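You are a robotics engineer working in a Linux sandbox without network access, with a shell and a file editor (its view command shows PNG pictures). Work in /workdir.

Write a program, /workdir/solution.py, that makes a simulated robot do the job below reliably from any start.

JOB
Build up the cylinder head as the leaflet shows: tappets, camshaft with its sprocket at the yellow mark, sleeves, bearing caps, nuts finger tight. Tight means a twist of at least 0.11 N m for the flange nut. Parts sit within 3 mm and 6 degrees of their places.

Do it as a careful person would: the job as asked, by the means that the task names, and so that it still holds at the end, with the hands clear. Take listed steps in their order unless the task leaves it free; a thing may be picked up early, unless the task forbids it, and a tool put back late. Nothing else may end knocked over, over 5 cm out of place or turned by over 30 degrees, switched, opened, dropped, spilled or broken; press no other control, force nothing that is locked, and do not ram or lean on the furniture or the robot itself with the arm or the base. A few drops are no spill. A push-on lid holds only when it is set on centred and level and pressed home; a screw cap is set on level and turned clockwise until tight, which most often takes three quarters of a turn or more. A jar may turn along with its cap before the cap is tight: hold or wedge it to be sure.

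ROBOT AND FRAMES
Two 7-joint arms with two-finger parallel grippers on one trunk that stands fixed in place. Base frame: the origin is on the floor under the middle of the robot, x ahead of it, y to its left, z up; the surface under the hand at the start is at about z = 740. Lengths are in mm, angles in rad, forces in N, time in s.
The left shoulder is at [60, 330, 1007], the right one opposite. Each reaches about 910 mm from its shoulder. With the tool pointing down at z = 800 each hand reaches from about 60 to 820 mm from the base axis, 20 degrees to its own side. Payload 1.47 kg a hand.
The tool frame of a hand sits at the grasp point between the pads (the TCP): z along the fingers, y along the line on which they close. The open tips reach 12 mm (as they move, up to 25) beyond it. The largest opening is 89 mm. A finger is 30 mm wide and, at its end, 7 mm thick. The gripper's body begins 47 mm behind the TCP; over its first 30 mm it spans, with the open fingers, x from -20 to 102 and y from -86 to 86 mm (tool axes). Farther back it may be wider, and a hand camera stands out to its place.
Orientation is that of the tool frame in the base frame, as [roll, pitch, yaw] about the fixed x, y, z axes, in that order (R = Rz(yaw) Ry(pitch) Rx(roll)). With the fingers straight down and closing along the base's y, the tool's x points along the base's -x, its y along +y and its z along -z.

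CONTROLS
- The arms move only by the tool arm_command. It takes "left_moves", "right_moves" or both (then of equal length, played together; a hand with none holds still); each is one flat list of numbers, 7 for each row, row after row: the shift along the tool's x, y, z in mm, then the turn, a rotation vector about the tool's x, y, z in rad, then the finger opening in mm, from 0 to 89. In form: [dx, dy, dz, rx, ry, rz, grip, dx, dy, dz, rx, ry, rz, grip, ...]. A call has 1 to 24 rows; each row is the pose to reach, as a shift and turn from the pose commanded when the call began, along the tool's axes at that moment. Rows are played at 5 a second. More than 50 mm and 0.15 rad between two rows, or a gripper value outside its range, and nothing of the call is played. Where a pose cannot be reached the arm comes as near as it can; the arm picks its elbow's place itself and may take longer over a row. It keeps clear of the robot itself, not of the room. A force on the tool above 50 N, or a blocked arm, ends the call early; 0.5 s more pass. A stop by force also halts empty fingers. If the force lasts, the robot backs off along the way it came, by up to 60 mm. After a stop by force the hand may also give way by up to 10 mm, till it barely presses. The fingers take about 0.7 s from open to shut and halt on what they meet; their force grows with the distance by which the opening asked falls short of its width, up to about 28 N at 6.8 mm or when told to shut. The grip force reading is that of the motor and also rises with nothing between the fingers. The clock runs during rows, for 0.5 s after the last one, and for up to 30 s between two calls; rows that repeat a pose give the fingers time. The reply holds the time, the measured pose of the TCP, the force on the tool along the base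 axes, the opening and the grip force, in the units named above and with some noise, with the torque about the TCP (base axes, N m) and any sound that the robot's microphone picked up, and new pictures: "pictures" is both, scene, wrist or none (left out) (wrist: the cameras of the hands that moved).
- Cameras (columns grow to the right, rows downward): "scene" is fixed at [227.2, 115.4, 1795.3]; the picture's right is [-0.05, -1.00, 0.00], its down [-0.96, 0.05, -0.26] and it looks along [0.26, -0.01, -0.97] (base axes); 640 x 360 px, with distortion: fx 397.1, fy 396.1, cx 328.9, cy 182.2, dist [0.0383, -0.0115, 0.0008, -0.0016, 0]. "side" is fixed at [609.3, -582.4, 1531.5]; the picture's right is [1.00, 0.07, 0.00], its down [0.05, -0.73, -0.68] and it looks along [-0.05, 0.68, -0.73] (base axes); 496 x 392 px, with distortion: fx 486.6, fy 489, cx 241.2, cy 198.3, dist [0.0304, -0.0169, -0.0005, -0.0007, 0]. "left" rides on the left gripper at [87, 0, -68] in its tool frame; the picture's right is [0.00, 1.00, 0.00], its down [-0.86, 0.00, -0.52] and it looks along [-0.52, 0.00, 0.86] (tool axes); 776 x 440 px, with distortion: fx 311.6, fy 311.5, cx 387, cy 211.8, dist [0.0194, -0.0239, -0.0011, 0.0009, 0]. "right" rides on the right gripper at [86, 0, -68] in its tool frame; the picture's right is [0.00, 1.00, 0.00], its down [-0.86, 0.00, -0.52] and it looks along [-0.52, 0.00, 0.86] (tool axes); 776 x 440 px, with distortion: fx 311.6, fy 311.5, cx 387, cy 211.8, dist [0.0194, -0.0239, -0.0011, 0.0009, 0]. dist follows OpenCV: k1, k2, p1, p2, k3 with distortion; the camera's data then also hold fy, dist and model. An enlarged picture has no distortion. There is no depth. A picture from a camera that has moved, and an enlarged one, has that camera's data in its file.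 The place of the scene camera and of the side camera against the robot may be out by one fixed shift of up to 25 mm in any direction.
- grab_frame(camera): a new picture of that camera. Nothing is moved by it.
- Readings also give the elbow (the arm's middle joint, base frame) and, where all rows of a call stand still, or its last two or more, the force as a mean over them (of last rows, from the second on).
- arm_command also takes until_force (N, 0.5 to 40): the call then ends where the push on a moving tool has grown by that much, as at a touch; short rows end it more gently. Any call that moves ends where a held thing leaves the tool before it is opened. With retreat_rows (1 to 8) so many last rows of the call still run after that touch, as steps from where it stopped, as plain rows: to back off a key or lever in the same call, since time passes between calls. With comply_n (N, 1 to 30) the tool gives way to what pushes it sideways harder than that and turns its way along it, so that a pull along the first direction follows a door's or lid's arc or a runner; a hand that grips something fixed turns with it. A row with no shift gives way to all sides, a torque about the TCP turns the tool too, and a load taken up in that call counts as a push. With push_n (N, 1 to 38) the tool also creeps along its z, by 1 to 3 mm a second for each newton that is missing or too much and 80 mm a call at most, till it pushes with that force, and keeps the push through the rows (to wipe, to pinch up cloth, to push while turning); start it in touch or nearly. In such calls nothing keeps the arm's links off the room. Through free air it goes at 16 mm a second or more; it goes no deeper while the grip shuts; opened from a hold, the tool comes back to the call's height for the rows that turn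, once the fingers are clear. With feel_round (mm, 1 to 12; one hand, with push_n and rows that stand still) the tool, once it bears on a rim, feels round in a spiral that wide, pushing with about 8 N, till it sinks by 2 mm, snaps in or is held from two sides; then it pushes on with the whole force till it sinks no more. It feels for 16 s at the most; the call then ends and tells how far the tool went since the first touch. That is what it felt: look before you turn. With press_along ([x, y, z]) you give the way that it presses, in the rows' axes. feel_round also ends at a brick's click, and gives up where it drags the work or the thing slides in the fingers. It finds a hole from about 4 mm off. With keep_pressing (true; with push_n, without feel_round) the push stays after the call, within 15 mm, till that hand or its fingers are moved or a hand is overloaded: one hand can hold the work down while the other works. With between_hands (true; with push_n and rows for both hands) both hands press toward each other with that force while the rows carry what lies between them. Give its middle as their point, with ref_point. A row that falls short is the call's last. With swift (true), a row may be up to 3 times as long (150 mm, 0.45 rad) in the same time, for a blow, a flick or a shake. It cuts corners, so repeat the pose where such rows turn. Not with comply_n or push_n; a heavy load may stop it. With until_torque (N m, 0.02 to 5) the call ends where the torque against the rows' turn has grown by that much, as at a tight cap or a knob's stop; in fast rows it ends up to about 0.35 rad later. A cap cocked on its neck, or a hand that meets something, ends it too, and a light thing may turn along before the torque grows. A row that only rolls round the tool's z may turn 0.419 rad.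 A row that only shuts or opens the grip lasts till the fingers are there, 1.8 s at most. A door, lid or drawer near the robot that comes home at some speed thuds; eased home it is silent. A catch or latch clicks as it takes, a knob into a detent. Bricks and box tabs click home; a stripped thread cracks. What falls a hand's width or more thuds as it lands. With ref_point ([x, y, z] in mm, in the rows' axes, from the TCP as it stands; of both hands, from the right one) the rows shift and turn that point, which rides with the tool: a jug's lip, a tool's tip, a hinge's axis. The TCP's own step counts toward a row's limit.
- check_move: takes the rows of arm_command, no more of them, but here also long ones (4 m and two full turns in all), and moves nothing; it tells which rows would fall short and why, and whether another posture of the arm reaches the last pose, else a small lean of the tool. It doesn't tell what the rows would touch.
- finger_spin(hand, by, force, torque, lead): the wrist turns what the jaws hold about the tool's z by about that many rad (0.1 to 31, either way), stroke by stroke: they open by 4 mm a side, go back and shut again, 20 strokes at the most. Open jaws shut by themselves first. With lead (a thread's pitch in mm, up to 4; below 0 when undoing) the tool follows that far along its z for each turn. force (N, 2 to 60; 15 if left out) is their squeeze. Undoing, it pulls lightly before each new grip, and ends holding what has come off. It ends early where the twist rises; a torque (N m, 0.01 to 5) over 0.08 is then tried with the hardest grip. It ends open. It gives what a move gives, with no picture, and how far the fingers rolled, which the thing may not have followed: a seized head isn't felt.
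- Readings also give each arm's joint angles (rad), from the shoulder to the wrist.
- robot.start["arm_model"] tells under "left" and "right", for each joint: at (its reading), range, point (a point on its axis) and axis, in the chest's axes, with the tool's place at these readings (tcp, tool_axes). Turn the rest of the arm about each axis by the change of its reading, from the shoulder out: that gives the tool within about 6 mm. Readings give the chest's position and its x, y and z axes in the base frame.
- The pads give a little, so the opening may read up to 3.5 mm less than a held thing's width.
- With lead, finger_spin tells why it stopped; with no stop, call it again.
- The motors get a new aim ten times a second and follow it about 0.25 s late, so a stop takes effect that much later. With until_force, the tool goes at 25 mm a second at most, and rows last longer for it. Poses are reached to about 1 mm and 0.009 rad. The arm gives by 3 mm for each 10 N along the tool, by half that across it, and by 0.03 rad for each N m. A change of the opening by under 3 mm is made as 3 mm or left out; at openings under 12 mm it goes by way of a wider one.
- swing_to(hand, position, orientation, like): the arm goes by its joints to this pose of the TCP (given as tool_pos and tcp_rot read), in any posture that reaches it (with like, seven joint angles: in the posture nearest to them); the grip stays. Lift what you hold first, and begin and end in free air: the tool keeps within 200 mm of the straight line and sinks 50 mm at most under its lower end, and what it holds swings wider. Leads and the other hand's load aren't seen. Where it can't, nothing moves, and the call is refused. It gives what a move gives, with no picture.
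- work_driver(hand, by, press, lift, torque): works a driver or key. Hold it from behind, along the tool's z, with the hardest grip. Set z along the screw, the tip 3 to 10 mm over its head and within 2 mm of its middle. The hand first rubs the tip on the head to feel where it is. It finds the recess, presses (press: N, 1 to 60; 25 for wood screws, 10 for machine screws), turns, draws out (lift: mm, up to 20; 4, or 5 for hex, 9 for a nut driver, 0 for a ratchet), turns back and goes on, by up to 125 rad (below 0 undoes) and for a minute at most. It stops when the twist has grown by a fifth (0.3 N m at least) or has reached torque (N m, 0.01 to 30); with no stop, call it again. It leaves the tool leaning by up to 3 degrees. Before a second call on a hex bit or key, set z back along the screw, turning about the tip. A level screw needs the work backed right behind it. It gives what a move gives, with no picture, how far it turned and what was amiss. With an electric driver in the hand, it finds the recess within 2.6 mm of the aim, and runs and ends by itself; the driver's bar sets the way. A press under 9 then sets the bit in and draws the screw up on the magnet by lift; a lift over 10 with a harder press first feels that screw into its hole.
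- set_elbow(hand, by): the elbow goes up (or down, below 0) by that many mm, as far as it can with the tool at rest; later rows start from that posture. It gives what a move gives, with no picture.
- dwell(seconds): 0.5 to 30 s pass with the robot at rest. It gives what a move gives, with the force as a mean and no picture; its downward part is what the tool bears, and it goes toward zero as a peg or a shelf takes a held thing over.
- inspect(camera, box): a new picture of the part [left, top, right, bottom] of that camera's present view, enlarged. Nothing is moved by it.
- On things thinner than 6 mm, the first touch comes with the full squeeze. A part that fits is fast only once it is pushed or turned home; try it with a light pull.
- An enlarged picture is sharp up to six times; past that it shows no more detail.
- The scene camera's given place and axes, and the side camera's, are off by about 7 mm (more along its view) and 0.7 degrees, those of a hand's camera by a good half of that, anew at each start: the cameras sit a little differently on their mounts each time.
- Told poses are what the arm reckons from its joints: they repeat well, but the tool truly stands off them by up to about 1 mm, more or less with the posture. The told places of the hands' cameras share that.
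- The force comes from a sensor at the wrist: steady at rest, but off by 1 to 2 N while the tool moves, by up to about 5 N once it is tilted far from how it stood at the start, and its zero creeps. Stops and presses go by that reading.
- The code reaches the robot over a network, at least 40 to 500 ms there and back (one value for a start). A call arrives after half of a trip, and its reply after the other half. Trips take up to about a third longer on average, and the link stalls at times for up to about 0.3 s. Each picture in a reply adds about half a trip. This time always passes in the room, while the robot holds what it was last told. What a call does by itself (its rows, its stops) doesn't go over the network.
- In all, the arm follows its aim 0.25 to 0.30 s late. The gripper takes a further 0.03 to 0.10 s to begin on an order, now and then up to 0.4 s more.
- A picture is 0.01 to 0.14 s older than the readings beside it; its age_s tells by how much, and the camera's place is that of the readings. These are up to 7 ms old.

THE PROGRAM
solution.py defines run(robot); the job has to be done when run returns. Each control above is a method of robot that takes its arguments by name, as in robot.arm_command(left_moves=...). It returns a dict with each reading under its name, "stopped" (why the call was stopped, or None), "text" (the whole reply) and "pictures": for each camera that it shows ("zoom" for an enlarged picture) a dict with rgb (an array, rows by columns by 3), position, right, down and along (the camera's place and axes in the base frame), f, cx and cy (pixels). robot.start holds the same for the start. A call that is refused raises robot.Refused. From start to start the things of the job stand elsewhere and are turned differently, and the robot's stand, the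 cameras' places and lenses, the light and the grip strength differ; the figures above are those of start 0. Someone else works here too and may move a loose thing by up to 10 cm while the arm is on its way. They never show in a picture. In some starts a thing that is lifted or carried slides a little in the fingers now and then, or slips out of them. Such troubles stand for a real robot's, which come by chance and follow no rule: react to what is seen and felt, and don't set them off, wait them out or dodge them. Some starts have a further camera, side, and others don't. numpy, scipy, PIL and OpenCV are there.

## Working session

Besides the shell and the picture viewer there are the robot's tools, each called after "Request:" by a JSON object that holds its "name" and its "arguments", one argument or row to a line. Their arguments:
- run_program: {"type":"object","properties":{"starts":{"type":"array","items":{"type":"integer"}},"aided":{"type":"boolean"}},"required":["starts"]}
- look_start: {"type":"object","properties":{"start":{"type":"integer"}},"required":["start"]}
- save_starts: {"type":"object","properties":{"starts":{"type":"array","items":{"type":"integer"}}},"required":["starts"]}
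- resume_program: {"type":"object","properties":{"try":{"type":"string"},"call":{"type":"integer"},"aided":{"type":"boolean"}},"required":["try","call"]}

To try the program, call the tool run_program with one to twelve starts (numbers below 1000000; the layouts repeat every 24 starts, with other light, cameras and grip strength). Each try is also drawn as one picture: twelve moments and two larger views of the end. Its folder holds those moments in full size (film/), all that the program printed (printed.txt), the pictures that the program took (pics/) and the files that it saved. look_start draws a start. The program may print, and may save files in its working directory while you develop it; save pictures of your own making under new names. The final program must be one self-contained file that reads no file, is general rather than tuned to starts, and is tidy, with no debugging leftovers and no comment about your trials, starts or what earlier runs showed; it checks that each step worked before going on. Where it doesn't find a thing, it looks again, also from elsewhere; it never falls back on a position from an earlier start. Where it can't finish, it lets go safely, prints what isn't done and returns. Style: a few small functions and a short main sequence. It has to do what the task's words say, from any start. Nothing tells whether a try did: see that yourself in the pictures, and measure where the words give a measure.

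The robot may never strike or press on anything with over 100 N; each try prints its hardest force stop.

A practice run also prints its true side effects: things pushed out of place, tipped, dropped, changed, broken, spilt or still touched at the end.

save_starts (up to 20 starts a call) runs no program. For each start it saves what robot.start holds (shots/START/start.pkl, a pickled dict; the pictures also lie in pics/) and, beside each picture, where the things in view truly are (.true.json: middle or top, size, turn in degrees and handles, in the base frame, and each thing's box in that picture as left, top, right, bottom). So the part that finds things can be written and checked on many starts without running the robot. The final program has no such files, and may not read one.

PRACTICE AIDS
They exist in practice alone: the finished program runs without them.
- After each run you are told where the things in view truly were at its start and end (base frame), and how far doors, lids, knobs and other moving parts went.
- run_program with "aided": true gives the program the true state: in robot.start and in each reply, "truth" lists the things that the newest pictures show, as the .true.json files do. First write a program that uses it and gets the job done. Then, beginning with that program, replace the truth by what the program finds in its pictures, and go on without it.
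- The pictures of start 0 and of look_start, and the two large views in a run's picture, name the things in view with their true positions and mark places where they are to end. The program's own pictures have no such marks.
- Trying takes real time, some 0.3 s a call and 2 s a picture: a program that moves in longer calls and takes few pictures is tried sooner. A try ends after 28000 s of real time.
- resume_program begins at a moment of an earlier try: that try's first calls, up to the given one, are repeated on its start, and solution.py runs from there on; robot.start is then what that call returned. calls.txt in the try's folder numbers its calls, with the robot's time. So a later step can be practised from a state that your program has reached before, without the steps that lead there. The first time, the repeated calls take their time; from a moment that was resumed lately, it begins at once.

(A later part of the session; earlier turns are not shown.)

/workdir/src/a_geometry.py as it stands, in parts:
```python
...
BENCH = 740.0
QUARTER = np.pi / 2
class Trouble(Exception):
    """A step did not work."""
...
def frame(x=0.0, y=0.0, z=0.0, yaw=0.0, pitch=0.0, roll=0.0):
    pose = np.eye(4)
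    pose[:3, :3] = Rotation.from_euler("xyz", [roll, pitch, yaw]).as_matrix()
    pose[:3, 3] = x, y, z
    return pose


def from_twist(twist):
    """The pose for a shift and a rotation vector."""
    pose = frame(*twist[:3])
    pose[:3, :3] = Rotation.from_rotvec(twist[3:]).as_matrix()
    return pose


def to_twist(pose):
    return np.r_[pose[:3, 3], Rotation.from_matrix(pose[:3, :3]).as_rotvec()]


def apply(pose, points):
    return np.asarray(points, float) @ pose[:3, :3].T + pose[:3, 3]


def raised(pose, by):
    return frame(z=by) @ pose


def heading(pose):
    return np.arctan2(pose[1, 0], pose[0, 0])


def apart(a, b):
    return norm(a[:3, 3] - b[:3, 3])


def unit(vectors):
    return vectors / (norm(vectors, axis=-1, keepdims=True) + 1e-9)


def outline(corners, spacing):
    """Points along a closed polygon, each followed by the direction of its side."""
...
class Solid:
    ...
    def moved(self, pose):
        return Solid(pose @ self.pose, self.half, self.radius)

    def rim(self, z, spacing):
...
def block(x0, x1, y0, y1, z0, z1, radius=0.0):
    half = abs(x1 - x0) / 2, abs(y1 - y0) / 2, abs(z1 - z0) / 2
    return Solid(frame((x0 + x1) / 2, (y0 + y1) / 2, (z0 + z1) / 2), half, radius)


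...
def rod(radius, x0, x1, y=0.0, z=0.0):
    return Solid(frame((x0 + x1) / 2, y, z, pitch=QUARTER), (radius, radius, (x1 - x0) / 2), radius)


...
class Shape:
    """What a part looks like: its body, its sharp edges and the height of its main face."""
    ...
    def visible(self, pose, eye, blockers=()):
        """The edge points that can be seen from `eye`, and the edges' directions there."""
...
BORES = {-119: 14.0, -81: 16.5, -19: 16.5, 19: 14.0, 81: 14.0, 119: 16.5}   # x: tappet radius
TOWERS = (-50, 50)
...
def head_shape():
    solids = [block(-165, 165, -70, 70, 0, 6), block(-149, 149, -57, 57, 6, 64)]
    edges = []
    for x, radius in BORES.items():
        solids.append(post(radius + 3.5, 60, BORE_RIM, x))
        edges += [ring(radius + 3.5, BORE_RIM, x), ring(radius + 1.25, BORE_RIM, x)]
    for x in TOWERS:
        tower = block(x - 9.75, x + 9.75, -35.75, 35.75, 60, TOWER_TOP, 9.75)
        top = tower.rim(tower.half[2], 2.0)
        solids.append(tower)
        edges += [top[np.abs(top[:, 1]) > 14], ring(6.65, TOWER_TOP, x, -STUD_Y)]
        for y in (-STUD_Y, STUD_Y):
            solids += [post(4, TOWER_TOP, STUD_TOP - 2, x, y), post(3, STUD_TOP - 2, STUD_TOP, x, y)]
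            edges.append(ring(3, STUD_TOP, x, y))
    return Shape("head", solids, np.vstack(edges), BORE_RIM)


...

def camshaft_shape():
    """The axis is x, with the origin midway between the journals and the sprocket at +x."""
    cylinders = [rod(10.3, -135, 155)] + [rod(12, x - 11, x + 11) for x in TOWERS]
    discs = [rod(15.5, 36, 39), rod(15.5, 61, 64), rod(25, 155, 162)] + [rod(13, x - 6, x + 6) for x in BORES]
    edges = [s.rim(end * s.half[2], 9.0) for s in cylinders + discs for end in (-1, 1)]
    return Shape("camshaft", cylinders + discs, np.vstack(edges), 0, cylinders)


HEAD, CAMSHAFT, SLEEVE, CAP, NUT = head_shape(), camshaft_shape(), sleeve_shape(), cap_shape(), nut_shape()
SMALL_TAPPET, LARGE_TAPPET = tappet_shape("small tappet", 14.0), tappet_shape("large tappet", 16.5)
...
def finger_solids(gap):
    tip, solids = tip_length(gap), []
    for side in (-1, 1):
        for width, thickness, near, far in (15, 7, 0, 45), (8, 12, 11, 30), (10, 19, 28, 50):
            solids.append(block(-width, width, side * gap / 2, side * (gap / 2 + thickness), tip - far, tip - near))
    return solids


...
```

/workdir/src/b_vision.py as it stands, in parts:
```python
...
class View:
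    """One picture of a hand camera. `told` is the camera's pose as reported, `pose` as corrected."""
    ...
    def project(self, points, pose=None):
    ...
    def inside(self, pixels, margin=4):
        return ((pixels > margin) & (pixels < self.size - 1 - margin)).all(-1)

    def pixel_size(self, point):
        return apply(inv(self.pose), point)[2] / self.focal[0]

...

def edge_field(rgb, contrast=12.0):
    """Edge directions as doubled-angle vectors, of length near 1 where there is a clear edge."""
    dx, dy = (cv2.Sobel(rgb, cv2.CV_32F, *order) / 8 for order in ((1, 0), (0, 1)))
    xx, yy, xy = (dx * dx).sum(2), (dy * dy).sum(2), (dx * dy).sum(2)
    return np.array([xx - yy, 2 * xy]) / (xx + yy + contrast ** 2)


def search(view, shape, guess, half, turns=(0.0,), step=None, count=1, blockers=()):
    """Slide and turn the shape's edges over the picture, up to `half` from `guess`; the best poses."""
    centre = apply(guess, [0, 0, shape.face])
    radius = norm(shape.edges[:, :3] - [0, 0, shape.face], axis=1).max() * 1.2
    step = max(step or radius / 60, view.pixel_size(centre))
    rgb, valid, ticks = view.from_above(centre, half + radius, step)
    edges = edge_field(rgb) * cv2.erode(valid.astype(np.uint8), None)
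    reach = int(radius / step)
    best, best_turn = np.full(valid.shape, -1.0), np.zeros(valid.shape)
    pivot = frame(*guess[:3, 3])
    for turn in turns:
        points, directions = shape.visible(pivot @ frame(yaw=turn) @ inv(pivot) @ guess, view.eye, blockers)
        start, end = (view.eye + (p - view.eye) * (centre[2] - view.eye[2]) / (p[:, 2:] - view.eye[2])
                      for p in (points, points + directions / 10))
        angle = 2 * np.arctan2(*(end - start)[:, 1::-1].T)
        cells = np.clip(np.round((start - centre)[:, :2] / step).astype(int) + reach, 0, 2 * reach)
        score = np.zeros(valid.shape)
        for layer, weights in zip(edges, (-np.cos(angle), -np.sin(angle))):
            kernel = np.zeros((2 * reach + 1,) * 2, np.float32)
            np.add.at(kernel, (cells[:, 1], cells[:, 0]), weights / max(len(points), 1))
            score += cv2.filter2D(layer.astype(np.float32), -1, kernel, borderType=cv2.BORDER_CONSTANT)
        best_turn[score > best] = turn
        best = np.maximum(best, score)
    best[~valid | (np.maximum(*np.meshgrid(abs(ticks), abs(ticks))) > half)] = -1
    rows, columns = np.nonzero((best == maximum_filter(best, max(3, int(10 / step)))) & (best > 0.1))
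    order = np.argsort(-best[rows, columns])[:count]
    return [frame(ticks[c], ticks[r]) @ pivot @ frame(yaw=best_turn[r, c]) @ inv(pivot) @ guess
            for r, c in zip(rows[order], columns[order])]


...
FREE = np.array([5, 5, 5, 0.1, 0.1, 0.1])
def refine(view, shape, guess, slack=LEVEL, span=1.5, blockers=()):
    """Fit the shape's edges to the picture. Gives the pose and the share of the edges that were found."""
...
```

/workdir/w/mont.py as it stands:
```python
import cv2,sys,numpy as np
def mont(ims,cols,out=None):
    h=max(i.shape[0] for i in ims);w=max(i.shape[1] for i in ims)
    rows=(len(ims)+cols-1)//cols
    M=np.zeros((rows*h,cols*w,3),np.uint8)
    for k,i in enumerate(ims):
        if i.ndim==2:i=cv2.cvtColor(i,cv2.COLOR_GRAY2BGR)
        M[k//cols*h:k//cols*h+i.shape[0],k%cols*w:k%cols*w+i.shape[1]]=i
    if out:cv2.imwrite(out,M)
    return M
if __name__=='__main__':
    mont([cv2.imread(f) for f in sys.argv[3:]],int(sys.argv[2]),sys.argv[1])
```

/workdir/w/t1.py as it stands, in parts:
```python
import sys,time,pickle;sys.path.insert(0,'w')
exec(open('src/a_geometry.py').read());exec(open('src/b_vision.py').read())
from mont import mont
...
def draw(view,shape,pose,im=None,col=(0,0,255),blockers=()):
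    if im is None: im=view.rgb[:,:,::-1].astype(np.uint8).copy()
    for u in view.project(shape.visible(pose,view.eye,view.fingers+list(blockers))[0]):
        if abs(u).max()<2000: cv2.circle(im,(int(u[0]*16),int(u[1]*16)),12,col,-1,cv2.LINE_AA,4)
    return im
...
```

View /workdir/w/a.png

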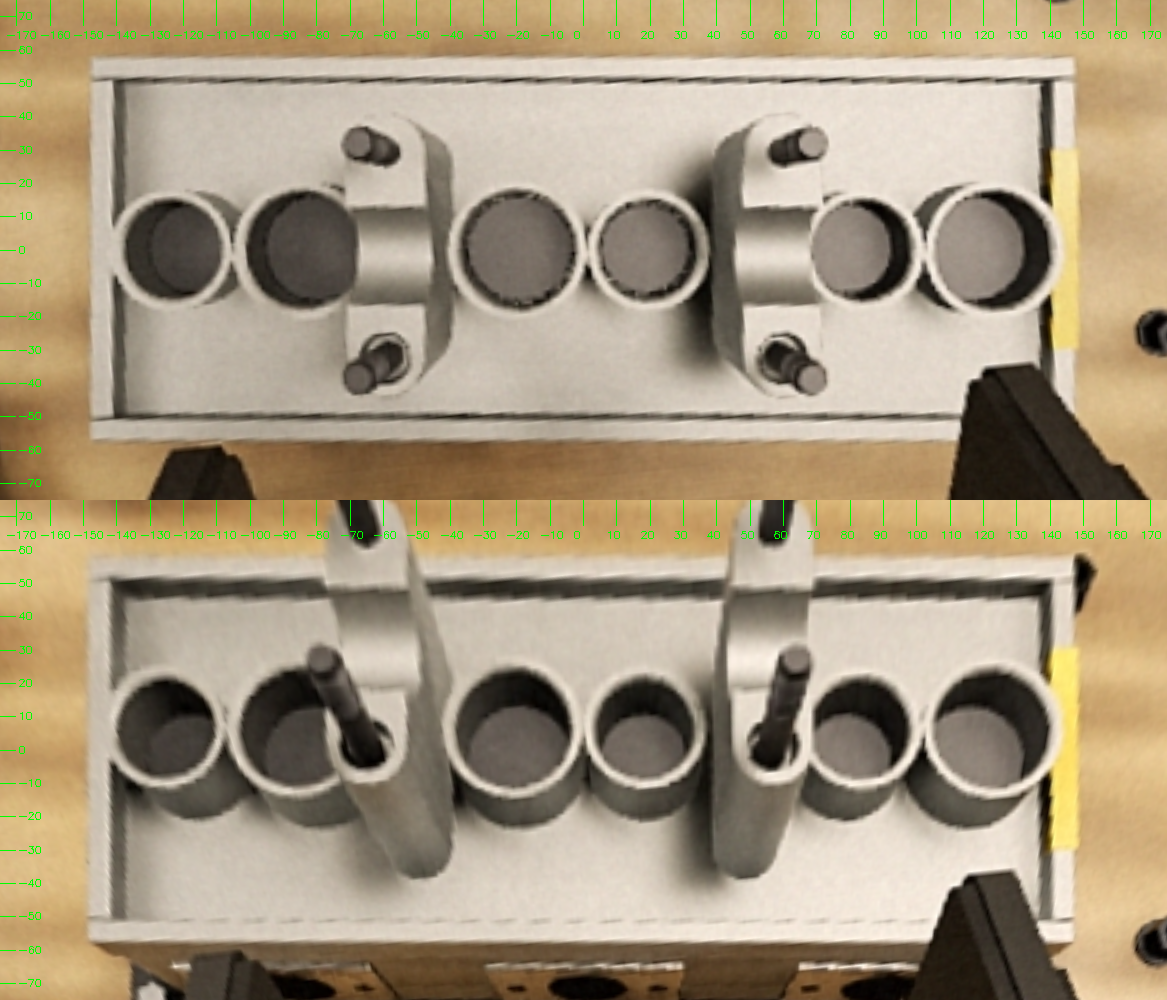

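```bash
cd /workdir; python3 - <<'E'
import re
s=open('src/a_geometry.py').read()
s=s.replace('''    solids = [block(-165, 165, -70, 70, 0, 6), block(-149, 149, -57, 57, 6, 64)]
    edges = []
''','''    body = block(-148, 148, -57.5, 57.5, 6, 66)
    solids, edges = [block(-165, 165, -70, 70, 0, 6), body], [body.rim(body.half[2], 3.0)]
''')
s=s[:s.index('def camshaft_shape')]+'''def lobe_outline(x, angle):
    """A base circle and a smaller nose circle, `angle` from +y towards +z, joined by their tangents."""
    normals = np.array([[0, np.cos(a), np.sin(a)] for a in np.arange(40) * np.pi / 20])
    nose = 12 * np.array([0, np.cos(angle), np.sin(angle)])
    return outline(np.where((normals @ nose + 7 > 13)[:, None], nose + 7 * normals, 13 * normals) + [x, 0, 0], 2.5)


def camshaft_shape():
    """The axis is x, with the origin midway between the journals and the sprocket at +x."""
    cylinders = [rod(10.3, -135, 155)] + [rod(12, x - 11, x + 11) for x in TOWERS]
    solids = cylinders + [rod(15.5, 36, 39), rod(15.5, 61, 64), rod(25, 155, 162)]
    edges = [s.rim(end * s.half[2], 9.0) for s in solids for end in (-1, 1)]
    for x, angle in zip(BORES, np.radians([90, 30, 210, 330, 150, 270])):
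        solids = solids + [rod(13, x - 6, x + 6), rod(7, x - 6, x + 6, 12 * np.cos(angle), 12 * np.sin(angle))]
        edges += [lobe_outline(x - 6, angle), lobe_outline(x + 6, angle)]
    return Shape("camshaft", solids, np.vstack(edges), 0, cylinders)


'''+s[s.index('HEAD, CAMSHAFT'):]
open('src/a_geometry.py','w').write(s)
s=open('src/b_vision.py').read()
s=s[:s.index('def edge_field')]+'''def edge_field(rgb):
    """Edge directions as doubled-angle vectors, of length near 1 at a clear edge in brightness and colour."""
    total = 0
    for layer, contrast in (rgb.mean(2), 6.0), (rgb[..., 0] - rgb[..., 2], 6.0):
        dx, dy = (cv2.Sobel(layer, cv2.CV_32F, *order) / 8 for order in ((1, 0), (0, 1)))
        total = total + np.array([dx * dx - dy * dy, 2 * dx * dy]) / (dx * dx + dy * dy + contrast ** 2) / 2
    return total


'''+s[s.index('def search'):]
s=s.replace("step or radius / 60","step or radius / 120")
open('src/b_vision.py','w').write(s)
E
cat > src/c_hand.py <<'E'

# ---------------------------------------------------------------- the arms

CRUISE = 950.0   # TCP height at which a held part clears the studs


def attitude(yaw, lean=0.0, roll=0.0):
    """Fingers down with the camera towards `yaw`, tips swung that way by `lean` and sideways by `roll`."""
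    return frame(yaw=yaw, pitch=-lean, roll=np.pi + roll)


def angles_of(pose):
    return Rotation.from_matrix((pose @ frame(roll=np.pi))[:3, :3]).as_euler("xyz")


class Hand:
    """One arm with its gripper and camera."""

    def __init__(self, robot, side):
        self.robot, self.side, self.reply = robot, side, robot.start
        self.outward = 1 if side == "left" else -1
        self.shoulder = np.array(robot.start["chest position"]) + [60, 330 * self.outward, 0]
        self.grip = 89.0
        self.correction = np.eye(4)
        self.lens = View(robot.start["pictures"][side], self.correction)
        self.mount = inv(self.pose) @ self.lens.told
        self.rest = frame(300, 400 * self.outward, 1120) @ attitude(0)
        self.head = None

    def reading(self, name):
        return np.array(self.reply[f"{self.side}_{name}"])

    @property
    def pose(self):
        return frame(*self.reading("tool_pos"), *self.reading("tcp_rot")[::-1])

    @property
    def gap(self):
        return float(self.reading("finger_gap"))

    def bearing(self, pose):
        return np.arctan2(*(pose[:3, 3] - self.shoulder)[1::-1])

    def comfort(self, pose):
        """Room left (as mm) before the arm is stretched, folded up, straight in the wrist or wound up."""
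        axis = pose[:3, 2]
        flange = pose[:3, 3] - 247 * axis - self.shoulder
        outward = unit(flange - axis * (flange @ axis))
        wrist = flange - 76 * outward
        span, level = norm(wrist), norm(wrist[:2])
        slope = np.arctan2(wrist[2], level) - np.arccos(np.clip((span ** 2 + 34700) / (702.4 * span), -1, 1)) - 0.22
        forearm = np.r_[np.cos(slope) * wrist[:2] / level, np.sin(slope)]
        yaw = angles_of(pose)[2]
        return min(640 - span, level - 200, 150 * (forearm @ outward - 0.3),
                   100 * (2.5 - max(abs(yaw), abs(yaw - self.bearing(pose)))))

    def within_reach(self, pose):
        """The pose, moved towards or away from the shoulder as far as the arm needs."""
        way = np.r_[unit((pose[:3, 3] - self.shoulder)[:2]), 0]
        shifted = [frame(*way * by) @ pose for by in sorted(range(-300, 301, 10), key=abs)]
        return next((p for p in shifted if self.comfort(p) > 10), pose)

    def play(self, poses, grips=None, **options):
        """One row for each pose; tells whether the call was stopped."""
        back, grips = inv(self.pose), grips or [self.grip] * len(poses)
        rows = [float(v) for pose, grip in zip(poses, grips) for v in (*to_twist(back @ pose), grip)]
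        self.grip = grips[-1]
        self.reply = self.robot.arm_command(**{f"{self.side}_moves": rows}, **options)
        return self.reply["stopped"] is not None

    def path(self, goal, step):
        start = self.pose
        turn = angles_of(goal) - angles_of(start)
        count = 1 + int(max(apart(start, goal) / step, norm(turn) / min(0.13, step / 200)))
        return [frame(*start[:3, 3] + share * (goal - start)[:3, 3], *(angles_of(start) + share * turn)[::-1]) @ attitude(0)
                for share in np.arange(1, count + 1) / count]

    def move(self, goal, step=45.0):
        """Go straight to the pose through free air."""
        path = self.path(goal, step)
        for first in range(0, len(path), 24):
            if self.play(path[first:first + 24]):
                raise Trouble(f"the {self.side} arm was {self.reply['stopped']}")

    def settle(self, goal):
        """Go to the pose and take out what the arm falls short by."""
        self.move(goal)
        for _ in range(3):
            if apart(self.pose, goal) > 0.25:
                self.play([goal] * 2)
        if apart(self.pose, goal) > 3:
            raise Trouble(f"the {self.side} arm fell short")

    def travel(self, goal, step=45.0):
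        """Go up, across and down to the pose."""
        if norm((self.pose - goal)[:2, 3]) > 10 or norm(angles_of(self.pose) - angles_of(goal)) > 0.1:
            for end in self.pose, goal:
                if end[2, 3] < CRUISE - 2:
                    self.move(raised(end, CRUISE - end[2, 3]), step)
        self.move(goal, step)

    def swing_to_rest(self):
        """Take a fresh posture, elbow up and wrist unwound."""
        swivel = -self.outward * float(self.bearing(self.rest))
        self.reply = self.robot.swing_to(hand=self.side, position=self.rest[:3, 3].tolist(), orientation=[np.pi, 0.0, 0.0],
                                         like=[swivel, -0.7, 0.0, 2.2, 0.0, 1.6, swivel])

    def look(self, at=None, width=None):
        """A picture, enlarged to about `width` mm around the point `at` if that is given."""
        if at is None:
            picture = self.robot.grab_frame(camera=self.side)["pictures"][self.side]
        else:
            self.lens.pose = self.pose @ self.mount @ self.correction
            size = self.lens.size
            half = size * np.clip(width / self.lens.pixel_size(at) / size[0], 1 / 6, 0.9) / 2
            centre = np.clip(self.lens.project([at])[0], half, size - half)
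            box = [int(v) for v in (*(centre - half), *(centre + half))]
            picture = self.robot.inspect(camera=self.side, box=box)["pictures"]["zoom"]
        return View(picture, self.correction, [s.moved(self.pose) for s in finger_solids(self.gap)])

    def camera_over(self, point, height, yaw=0.0, lean=0.54):
        """The tool pose, within reach, that has the camera `height` above the point."""
        turned = attitude(yaw, lean)
        return self.within_reach(frame(*point + [0, 0, height] - (turned @ self.mount)[:3, 3]) @ turned)


# ---------------------------------------------------------------- finding the head

def fit_head(hand, guess, play):
    """The head's pose as one enlarged picture shows it; `play` is how far off the guess may be."""
    view = hand.look(apply(guess, [0, 0, 100]), 360)
    turns = np.radians([-2, -1, 0, 1, 2])
    fits = [refine(view, HEAD, pose, FREE, 4.0) for pose in search(view, HEAD, guess, play, turns)]
    pose, score = refine(view, HEAD, fits[0][0], FREE) if fits else (guess, 0.0)
    return view, pose, score


def find_head(hand):
    for x, y in (520, 40), (400, 40), (560, 200), (400, 200):
        hand.move(hand.camera_over(np.array([x, y * hand.outward, BENCH]), 470))
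        view = hand.look()
        for pose in search(view, HEAD, frame(x + 60, 0, BENCH, -QUARTER), 330, np.radians(np.arange(-30, 31, 2)), count=3):
            pose = search(view, HEAD, pose, 30, np.radians([-2, -1, 0, 1, 2]))[0]
            _, pose, score = fit_head(hand, pose, 20)
            if score > 0.5:
                return frame(*pose[:2, 3], BENCH, heading(pose))
    raise Trouble("the cylinder head was not found")


def calibrate(hand, guess):
    """See the head from several sides; find where it stands and how the camera really sits on the hand."""
    sightings = []
    for turn, lean, ahead in (0.0, 0.15, 60), (-1.1, 0.5, 0), (0.0, 0.9, -120), (1.1, 0.5, 0):
        yaw = hand.bearing(guess) * 0.7 + turn
        hand.move(hand.camera_over(apply(guess, [0, ahead, 0]), 370, yaw, lean))
        view, pose, score = fit_head(hand, guess, 20)
        if score > 0.5:
            points = HEAD.visible(pose, view.eye, view.fingers)[0][::5]
            points = points[view.inside(view.project(points))]
            sightings.append((view, apply(inv(pose), points), view.project(points), view.pixel_size(pose[:3, 3])))
    if len(sightings) < 3:
        raise Trouble(f"the {hand.side} camera did not see the head well")

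    def misfit(values):
        head, correction = guess @ frame(*values[:4]), from_twist(values[4:])
        errors = [(view.project(apply(head, points), view.told @ correction) - pixels).ravel() * size / np.sqrt(len(points))
                  for view, points, pixels, size in sightings]
        return np.concatenate(errors + [[(head[2, 3] - BENCH) * 0.3], values[4:7] * 0.03, values[7:] * 20])

    values = least_squares(misfit, np.zeros(10), x_scale=[1, 1, 1, 0.01, 1, 1, 1, 0.01, 0.01, 0.01]).x
    hand.head, hand.correction = guess @ frame(*values[:4]), from_twist(values[4:])

E
cat > src/dbg_gather.py <<'E'

import pickle,time
np.set_printoptions(precision=2,suppress=True,linewidth=170)
_fh=fit_head
def fit_head(hand,guess,play):
    r=_fh(hand,guess,play);print(' fit_head',hand.side,r[1][:3,3],round(r[2],2),'comfort %.0f'%hand.comfort(hand.pose),hand.reading('joint angles'));return r
def run(robot):
    hands=[Hand(robot,s) for s in('left','right')];out={}
    for h in hands:h.swing_to_rest()
    guess=find_head(hands[1])
    for h in hands[::-1]:
        calibrate(h,guess);print(h.side,'HEAD',h.head[:3,3],np.degrees(heading(h.head)).round(2),to_twist(h.correction)*[1,1,1,300,300,300])
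        h.move(h.camera_over(apply(h.head,[-190*h.outward,-100,0]),400));out[h.side]=dict(head=h.head,corr=h.correction,pose=h.pose,pics=[robot.grab_frame(camera=h.side)['pictures'][h.side]])
        for box in([60,0,420,204],[356,0,716,204],[60,170,420,374],[356,170,716,374]):out[h.side]['pics'].append(robot.inspect(camera=h.side,box=box)['pictures']['zoom'])
        h.move(h.rest)
    pickle.dump(out,open('out.pkl','wb'))
E
cat src/a_geometry.py src/b_vision.py src/c_hand.py src/dbg_gather.py > solution.py
cat > w/t2.py <<'E'
import sys;sys.path.insert(0,'w')
from t1 import *
for s in range(24):
    d=pickle.load(open(f'shots/{s}/start.pkl','rb'));o=[]
    for c in('left','right'):
        v=View(d['pictures'][c],np.eye(4))
        p=search(v,HEAD,frame(600,0,BENCH,-QUARTER),300,np.radians(np.arange(-30,31,2)))[0];p=search(v,HEAD,p,30,np.radians([-2,-1,0,1,2]))[0]
        q,sc=refine(v,HEAD,p);o+=[*q[:2,3],np.degrees(heading(q)),sc]
    print(s,np.array(o))
E
time python3 w/t2.py
```

```text
0 [680.25  87.41 -88.21   0.42 674.81  82.75 -88.92   0.44]
1 [685.2   -7.56 -88.04   0.43 676.26   0.04 -87.71   0.54]
2 [675.84 -55.13 -92.14   0.33 692.18 -59.84 -93.18   0.48]
3 [609.78 -19.77 -92.46   0.46 619.24 -18.3  -92.31   0.43]
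4 [701.26   3.21 -88.17   0.36 704.08   3.14 -87.79   0.49]
5 [686.84 -45.34 -91.81   0.42 688.06 -35.74 -91.66   0.42]
6 [681.28 -33.84 -87.99   0.41 686.44 -28.42 -88.68   0.48]
7 [640.09 -86.45 -89.17   0.48 635.11 -89.48 -89.78   0.57]
8 [669.08 -98.79 -90.54   0.37 681.47 -89.58 -90.43   0.49]
9 [699.32  75.06 -83.76   0.42 699.01  75.59 -84.4    0.39]
10 [661.22   2.69 -92.18   0.44 669.19  -5.27 -93.24   0.41]
11 [683.55  27.56 -91.78   0.39 676.41  30.78 -90.95   0.36]
12 [729.17 -40.89 -95.01   0.35 739.01 -41.43 -95.18   0.38]
13 [734.95   4.52 -93.07   0.36 747.12   2.58 -93.71   0.39]
14 [553.09 -93.73 -96.21   0.51 551.3  -91.04 -96.3    0.56]
15 [ 718.94   81.62  -85.79    0.36  490.27 -327.69  -85.67    0.26]
16 [694.36 -73.56 -93.78   0.43 690.26 -75.6  -94.     0.42]
17 [ 588.29 -102.59  -87.54    0.64  593.56  -95.56  -86.92    0.46]
18 [669.97 -66.17 -90.82   0.48 673.04 -73.68 -90.53   0.44]
19 [ 651.22 -123.21  -94.28    0.46  653.36 -123.93  -95.46    0.39]
20 [482.61 -78.72 -89.4    0.31 482.97 -73.29 -90.03   0.57]
21 [749.16  22.13 -87.03   0.51 737.7   14.66 -88.62   0.44]
22 [764.69 -18.86 -94.29   0.36 766.46 -20.28 -93.06   0.38]
23 [669.01 -96.81 -89.37   0.48 667.   -90.67 -89.48   0.43]
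real	0m47.804s
user	0m56.858s
sys	0m0.772s
```

Request:
{"name": "run_program", "arguments": {
  "starts": [22,20],
  "aided": true
}}

```text
start 22: the program ran to its end; ended at 57 s after 35 calls; force stops 0; side effects: none; picture: runs/007_start22/film.png
truly, at the start (base frame, mm): small tappet middle [573.0, 95.0, 754.0], turned 43.0 degrees; large tappet middle [566.0, -20.0, 754.0], turned -76.0 degrees; large tappet middle [555.0, -126.0, 754.0], turned 23.0 degrees; small tappet middle [563.0, 41.0, 754.0], turned -100.0 degrees; small tappet middle [508.0, -28.0, 754.0], turned 65.0 degrees; large tappet middle [550.0, -257.0, 754.0], turned 60.0 degrees; camshaft middle [631.0, -20.0, 774.0], turned -94.0 degrees; dowel sleeve middle [559.0, 234.0, 748.0], turned 157.0 degrees; bearing cap middle [848.0, 234.0, 750.0], turned -53.0 degrees; dowel sleeve middle [619.0, 229.0, 748.0], turned 155.0 degrees; bearing cap middle [731.0, 211.0, 750.0], turned -83.0 degrees; flange nut middle [794.0, -236.0, 746.0], turned -84.0 degrees; flange nut middle [692.0, -255.0, 746.0], turned 54.0 degrees; flange nut middle [784.0, -335.0, 746.0], turned 78.0 degrees; flange nut middle [684.0, -300.0, 746.0], turned -107.0 degrees; plug boot middle [502.0, -412.0, 749.0], turned 176.0 degrees
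truly, at the end (base frame, mm): small tappet middle [573.0, 95.0, 754.0], turned 43.0 degrees; large tappet middle [566.0, -20.0, 754.0], turned -76.0 degrees; large tappet middle [555.0, -126.0, 754.0], turned 23.0 degrees; small tappet middle [563.0, 41.0, 754.0], turned -100.0 degrees; small tappet middle [508.0, -28.0, 754.0], turned 65.0 degrees; large tappet middle [550.0, -257.0, 754.0], turned 60.0 degrees; camshaft middle [631.0, -20.0, 774.0], turned -94.0 degrees; dowel sleeve middle [559.0, 234.0, 748.0], turned 157.0 degrees; bearing cap middle [848.0, 234.0, 750.0], turned -53.0 degrees; dowel sleeve middle [619.0, 229.0, 748.0], turned 155.0 degrees; bearing cap middle [731.0, 211.0, 750.0], turned -83.0 degrees; flange nut middle [794.0, -236.0, 746.0], turned -84.0 degrees; flange nut middle [692.0, -255.0, 746.0], turned 54.0 degrees; flange nut middle [784.0, -335.0, 746.0], turned 78.0 degrees; flange nut middle [684.0, -300.0, 746.0], turned -107.0 degrees; plug boot middle [502.0, -412.0, 749.0], turned 176.0 degrees
 fit_head right [762.51 -13.07 739.41] 0.87 comfort 70 [-0.39 -0.41  0.96  2.04  0.05  0.9   0.57]
 fit_head right [762.67 -15.45 741.66] 0.87 comfort 19 [-0.04  0.8   0.9   0.96 -0.65  1.45  0.36]
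 fit_head right [766.19 -13.7  739.93] 0.88 comfort 15 [ 0.38  0.82  0.55  0.9  -0.89  1.55  1.63]
 fit_head right [764.54 -19.67 738.83] 0.83 comfort 12 [ 0.24  1.06  0.67  0.85 -1.2   0.61  0.8 ]
 fit_head right [762.89 -21.45 739.63] 0.84 comfort 18 [-0.29  1.09  1.31  0.94 -0.67  1.31 -0.82]
right HEAD [766.75 -19.15 739.14] -93.91 [ 2.28 -2.95  0.89  0.15  0.5   4.04]
 fit_head left [765.07 -22.19 740.92] 0.91 comfort 14 [ 0.23  0.71  0.43  0.93 -0.31  1.41  0.25]
 fit_head left [764.18 -19.29 741.23] 0.84 comfort 18 [-0.11  0.86  0.77  0.98 -0.14  1.19 -1.01]
 fit_head left [764.44 -22.55 740.18] 0.89 comfort -49 [ 0.98  0.31 -0.55  1.98 -0.71  0.    0.92]
 fit_head left [766.22 -22.21 740.41] 0.89 comfort 14 [ 0.92  0.8  -0.5   0.93 -0.13  1.37  1.38]
left HEAD [766.14 -20.49 740.15] -94.19 [-0.21 -1.58  0.   -0.67 -1.46  0.32]

start 20: the program ran to its end; ended at 48 s after 35 calls; force stops 0; side effects: none; picture: runs/007_start20/film.png
truly, at the start (base frame, mm): small tappet middle [287.0, 202.0, 754.0], turned -132.0 degrees; large tappet middle [251.0, -107.0, 754.0], turned -65.0 degrees; large tappet middle [273.0, -170.0, 754.0], turned -92.0 degrees; small tappet middle [253.0, 86.0, 754.0], turned -118.0 degrees; small tappet middle [286.0, 27.0, 754.0], turned 133.0 degrees; large tappet middle [289.0, -288.0, 754.0], turned -126.0 degrees; camshaft middle [353.0, -78.0, 774.0], turned -90.0 degrees; dowel sleeve middle [448.0, 248.0, 748.0], turned -2.0 degrees; bearing cap middle [427.0, 170.0, 750.0], turned 119.0 degrees; dowel sleeve middle [243.0, 144.0, 748.0], turned 42.0 degrees; bearing cap middle [540.0, 182.0, 750.0], turned -74.0 degrees; flange nut middle [287.0, -226.0, 746.0], turned 162.0 degrees; flange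 nut middle [596.0, -140.0, 746.0], turned -21.0 degrees; flange nut middle [389.0, -344.0, 746.0], turned -170.0 degrees; flange nut middle [590.0, -220.0, 746.0], turned 79.0 degrees; camshaft rest middle [352.0, -62.0, 757.0], turned -90.0 degrees
truly, at the end (base frame, mm): small tappet middle [287.0, 202.0, 754.0], turned -132.0 degrees; large tappet middle [251.0, -107.0, 754.0], turned -65.0 degrees; large tappet middle [273.0, -170.0, 754.0], turned -92.0 degrees; small tappet middle [253.0, 86.0, 754.0], turned -118.0 degrees; small tappet middle [286.0, 27.0, 754.0], turned 133.0 degrees; large tappet middle [289.0, -288.0, 754.0], turned -126.0 degrees; camshaft middle [353.0, -78.0, 774.0], turned -90.0 degrees; dowel sleeve middle [448.0, 248.0, 748.0], turned -2.0 degrees; bearing cap middle [427.0, 170.0, 750.0], turned 119.0 degrees; dowel sleeve middle [243.0, 144.0, 748.0], turned 42.0 degrees; bearing cap middle [540.0, 182.0, 750.0], turned -74.0 degrees; flange nut middle [287.0, -226.0, 746.0], turned 162.0 degrees; flange nut middle [596.0, -140.0, 746.0], turned -21.0 degrees; flange nut middle [389.0, -344.0, 746.0], turned -170.0 degrees; flange nut middle [590.0, -220.0, 746.0], turned 79.0 degrees; plug boot middle [289.0, -480.0, 749.0], turned 0.0 degrees
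 fit_head right [484.93 -65.   738.34] 0.84 comfort 69 [-0.39 -0.41  0.96  2.04  0.05  0.89  0.58]
 fit_head right [483.79 -66.62 738.21] 0.82 comfort 87 [-0.28 -0.17  0.76  2.03  0.12  1.08  0.03]
 fit_head right [486.57 -66.47 738.48] 0.79 comfort 80 [-0.85 -0.36  1.55  1.98 -0.15  1.1   1.49]
 fit_head right [482.98 -64.27 738.88] 0.81 comfort -33 [ 0.31 -0.76  0.49  2.94 -0.21  0.05  0.65]
 fit_head right [481.03 -68.35 738.2 ] 0.78 comfort 66 [ 1.67 -0.51 -1.21  2.2  -0.07  0.88 -1.01]
right HEAD [484.43 -68.6  740.73] -88.93 [ 3.27 -0.31 -2.58 -0.63  0.52 -4.9 ]
 fit_head left [485.27 -68.12 747.35] 0.82 comfort 91 [ 0.06  0.17  0.71  1.74 -0.16  1.14  0.29]
 fit_head left [486.11 -67.46 746.97] 0.77 comfort 65 [-0.14  0.11  0.71  1.93  0.47  0.92 -1.32]
 fit_head left [481.51 -65.02 745.68] 0.79 comfort -42 [-0.25 -0.73  1.36  2.52  1.13  0.12 -0.29]
 fit_head left [481.12 -68.57 745.41] 0.77 comfort 89 [-1.12 -0.96  1.58  1.59  0.53  1.29  1.08]
left HEAD [483.81 -69.04 739.89] -89.25 [ 2.19 -2.37  6.68 -0.25  0.06 -2.75]
```

```bash
cd /workdir; sed -i 's/for turn, lean, ahead in (0.0, 0.15, 60), (-1.1, 0.5, 0), (0.0, 0.9, -120), (1.1, 0.5, 0):/for turn, lean, ahead in (0.0, 0.1, 60), (-1.1, 0.5, 0), (0.0, 0.7, -40), (1.1, 0.5, 0):/' src/c_hand.py; cat src/a_geometry.py src/b_vision.py src/c_hand.py src/dbg_gather.py > solution.py
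```

```text
(no output)
```

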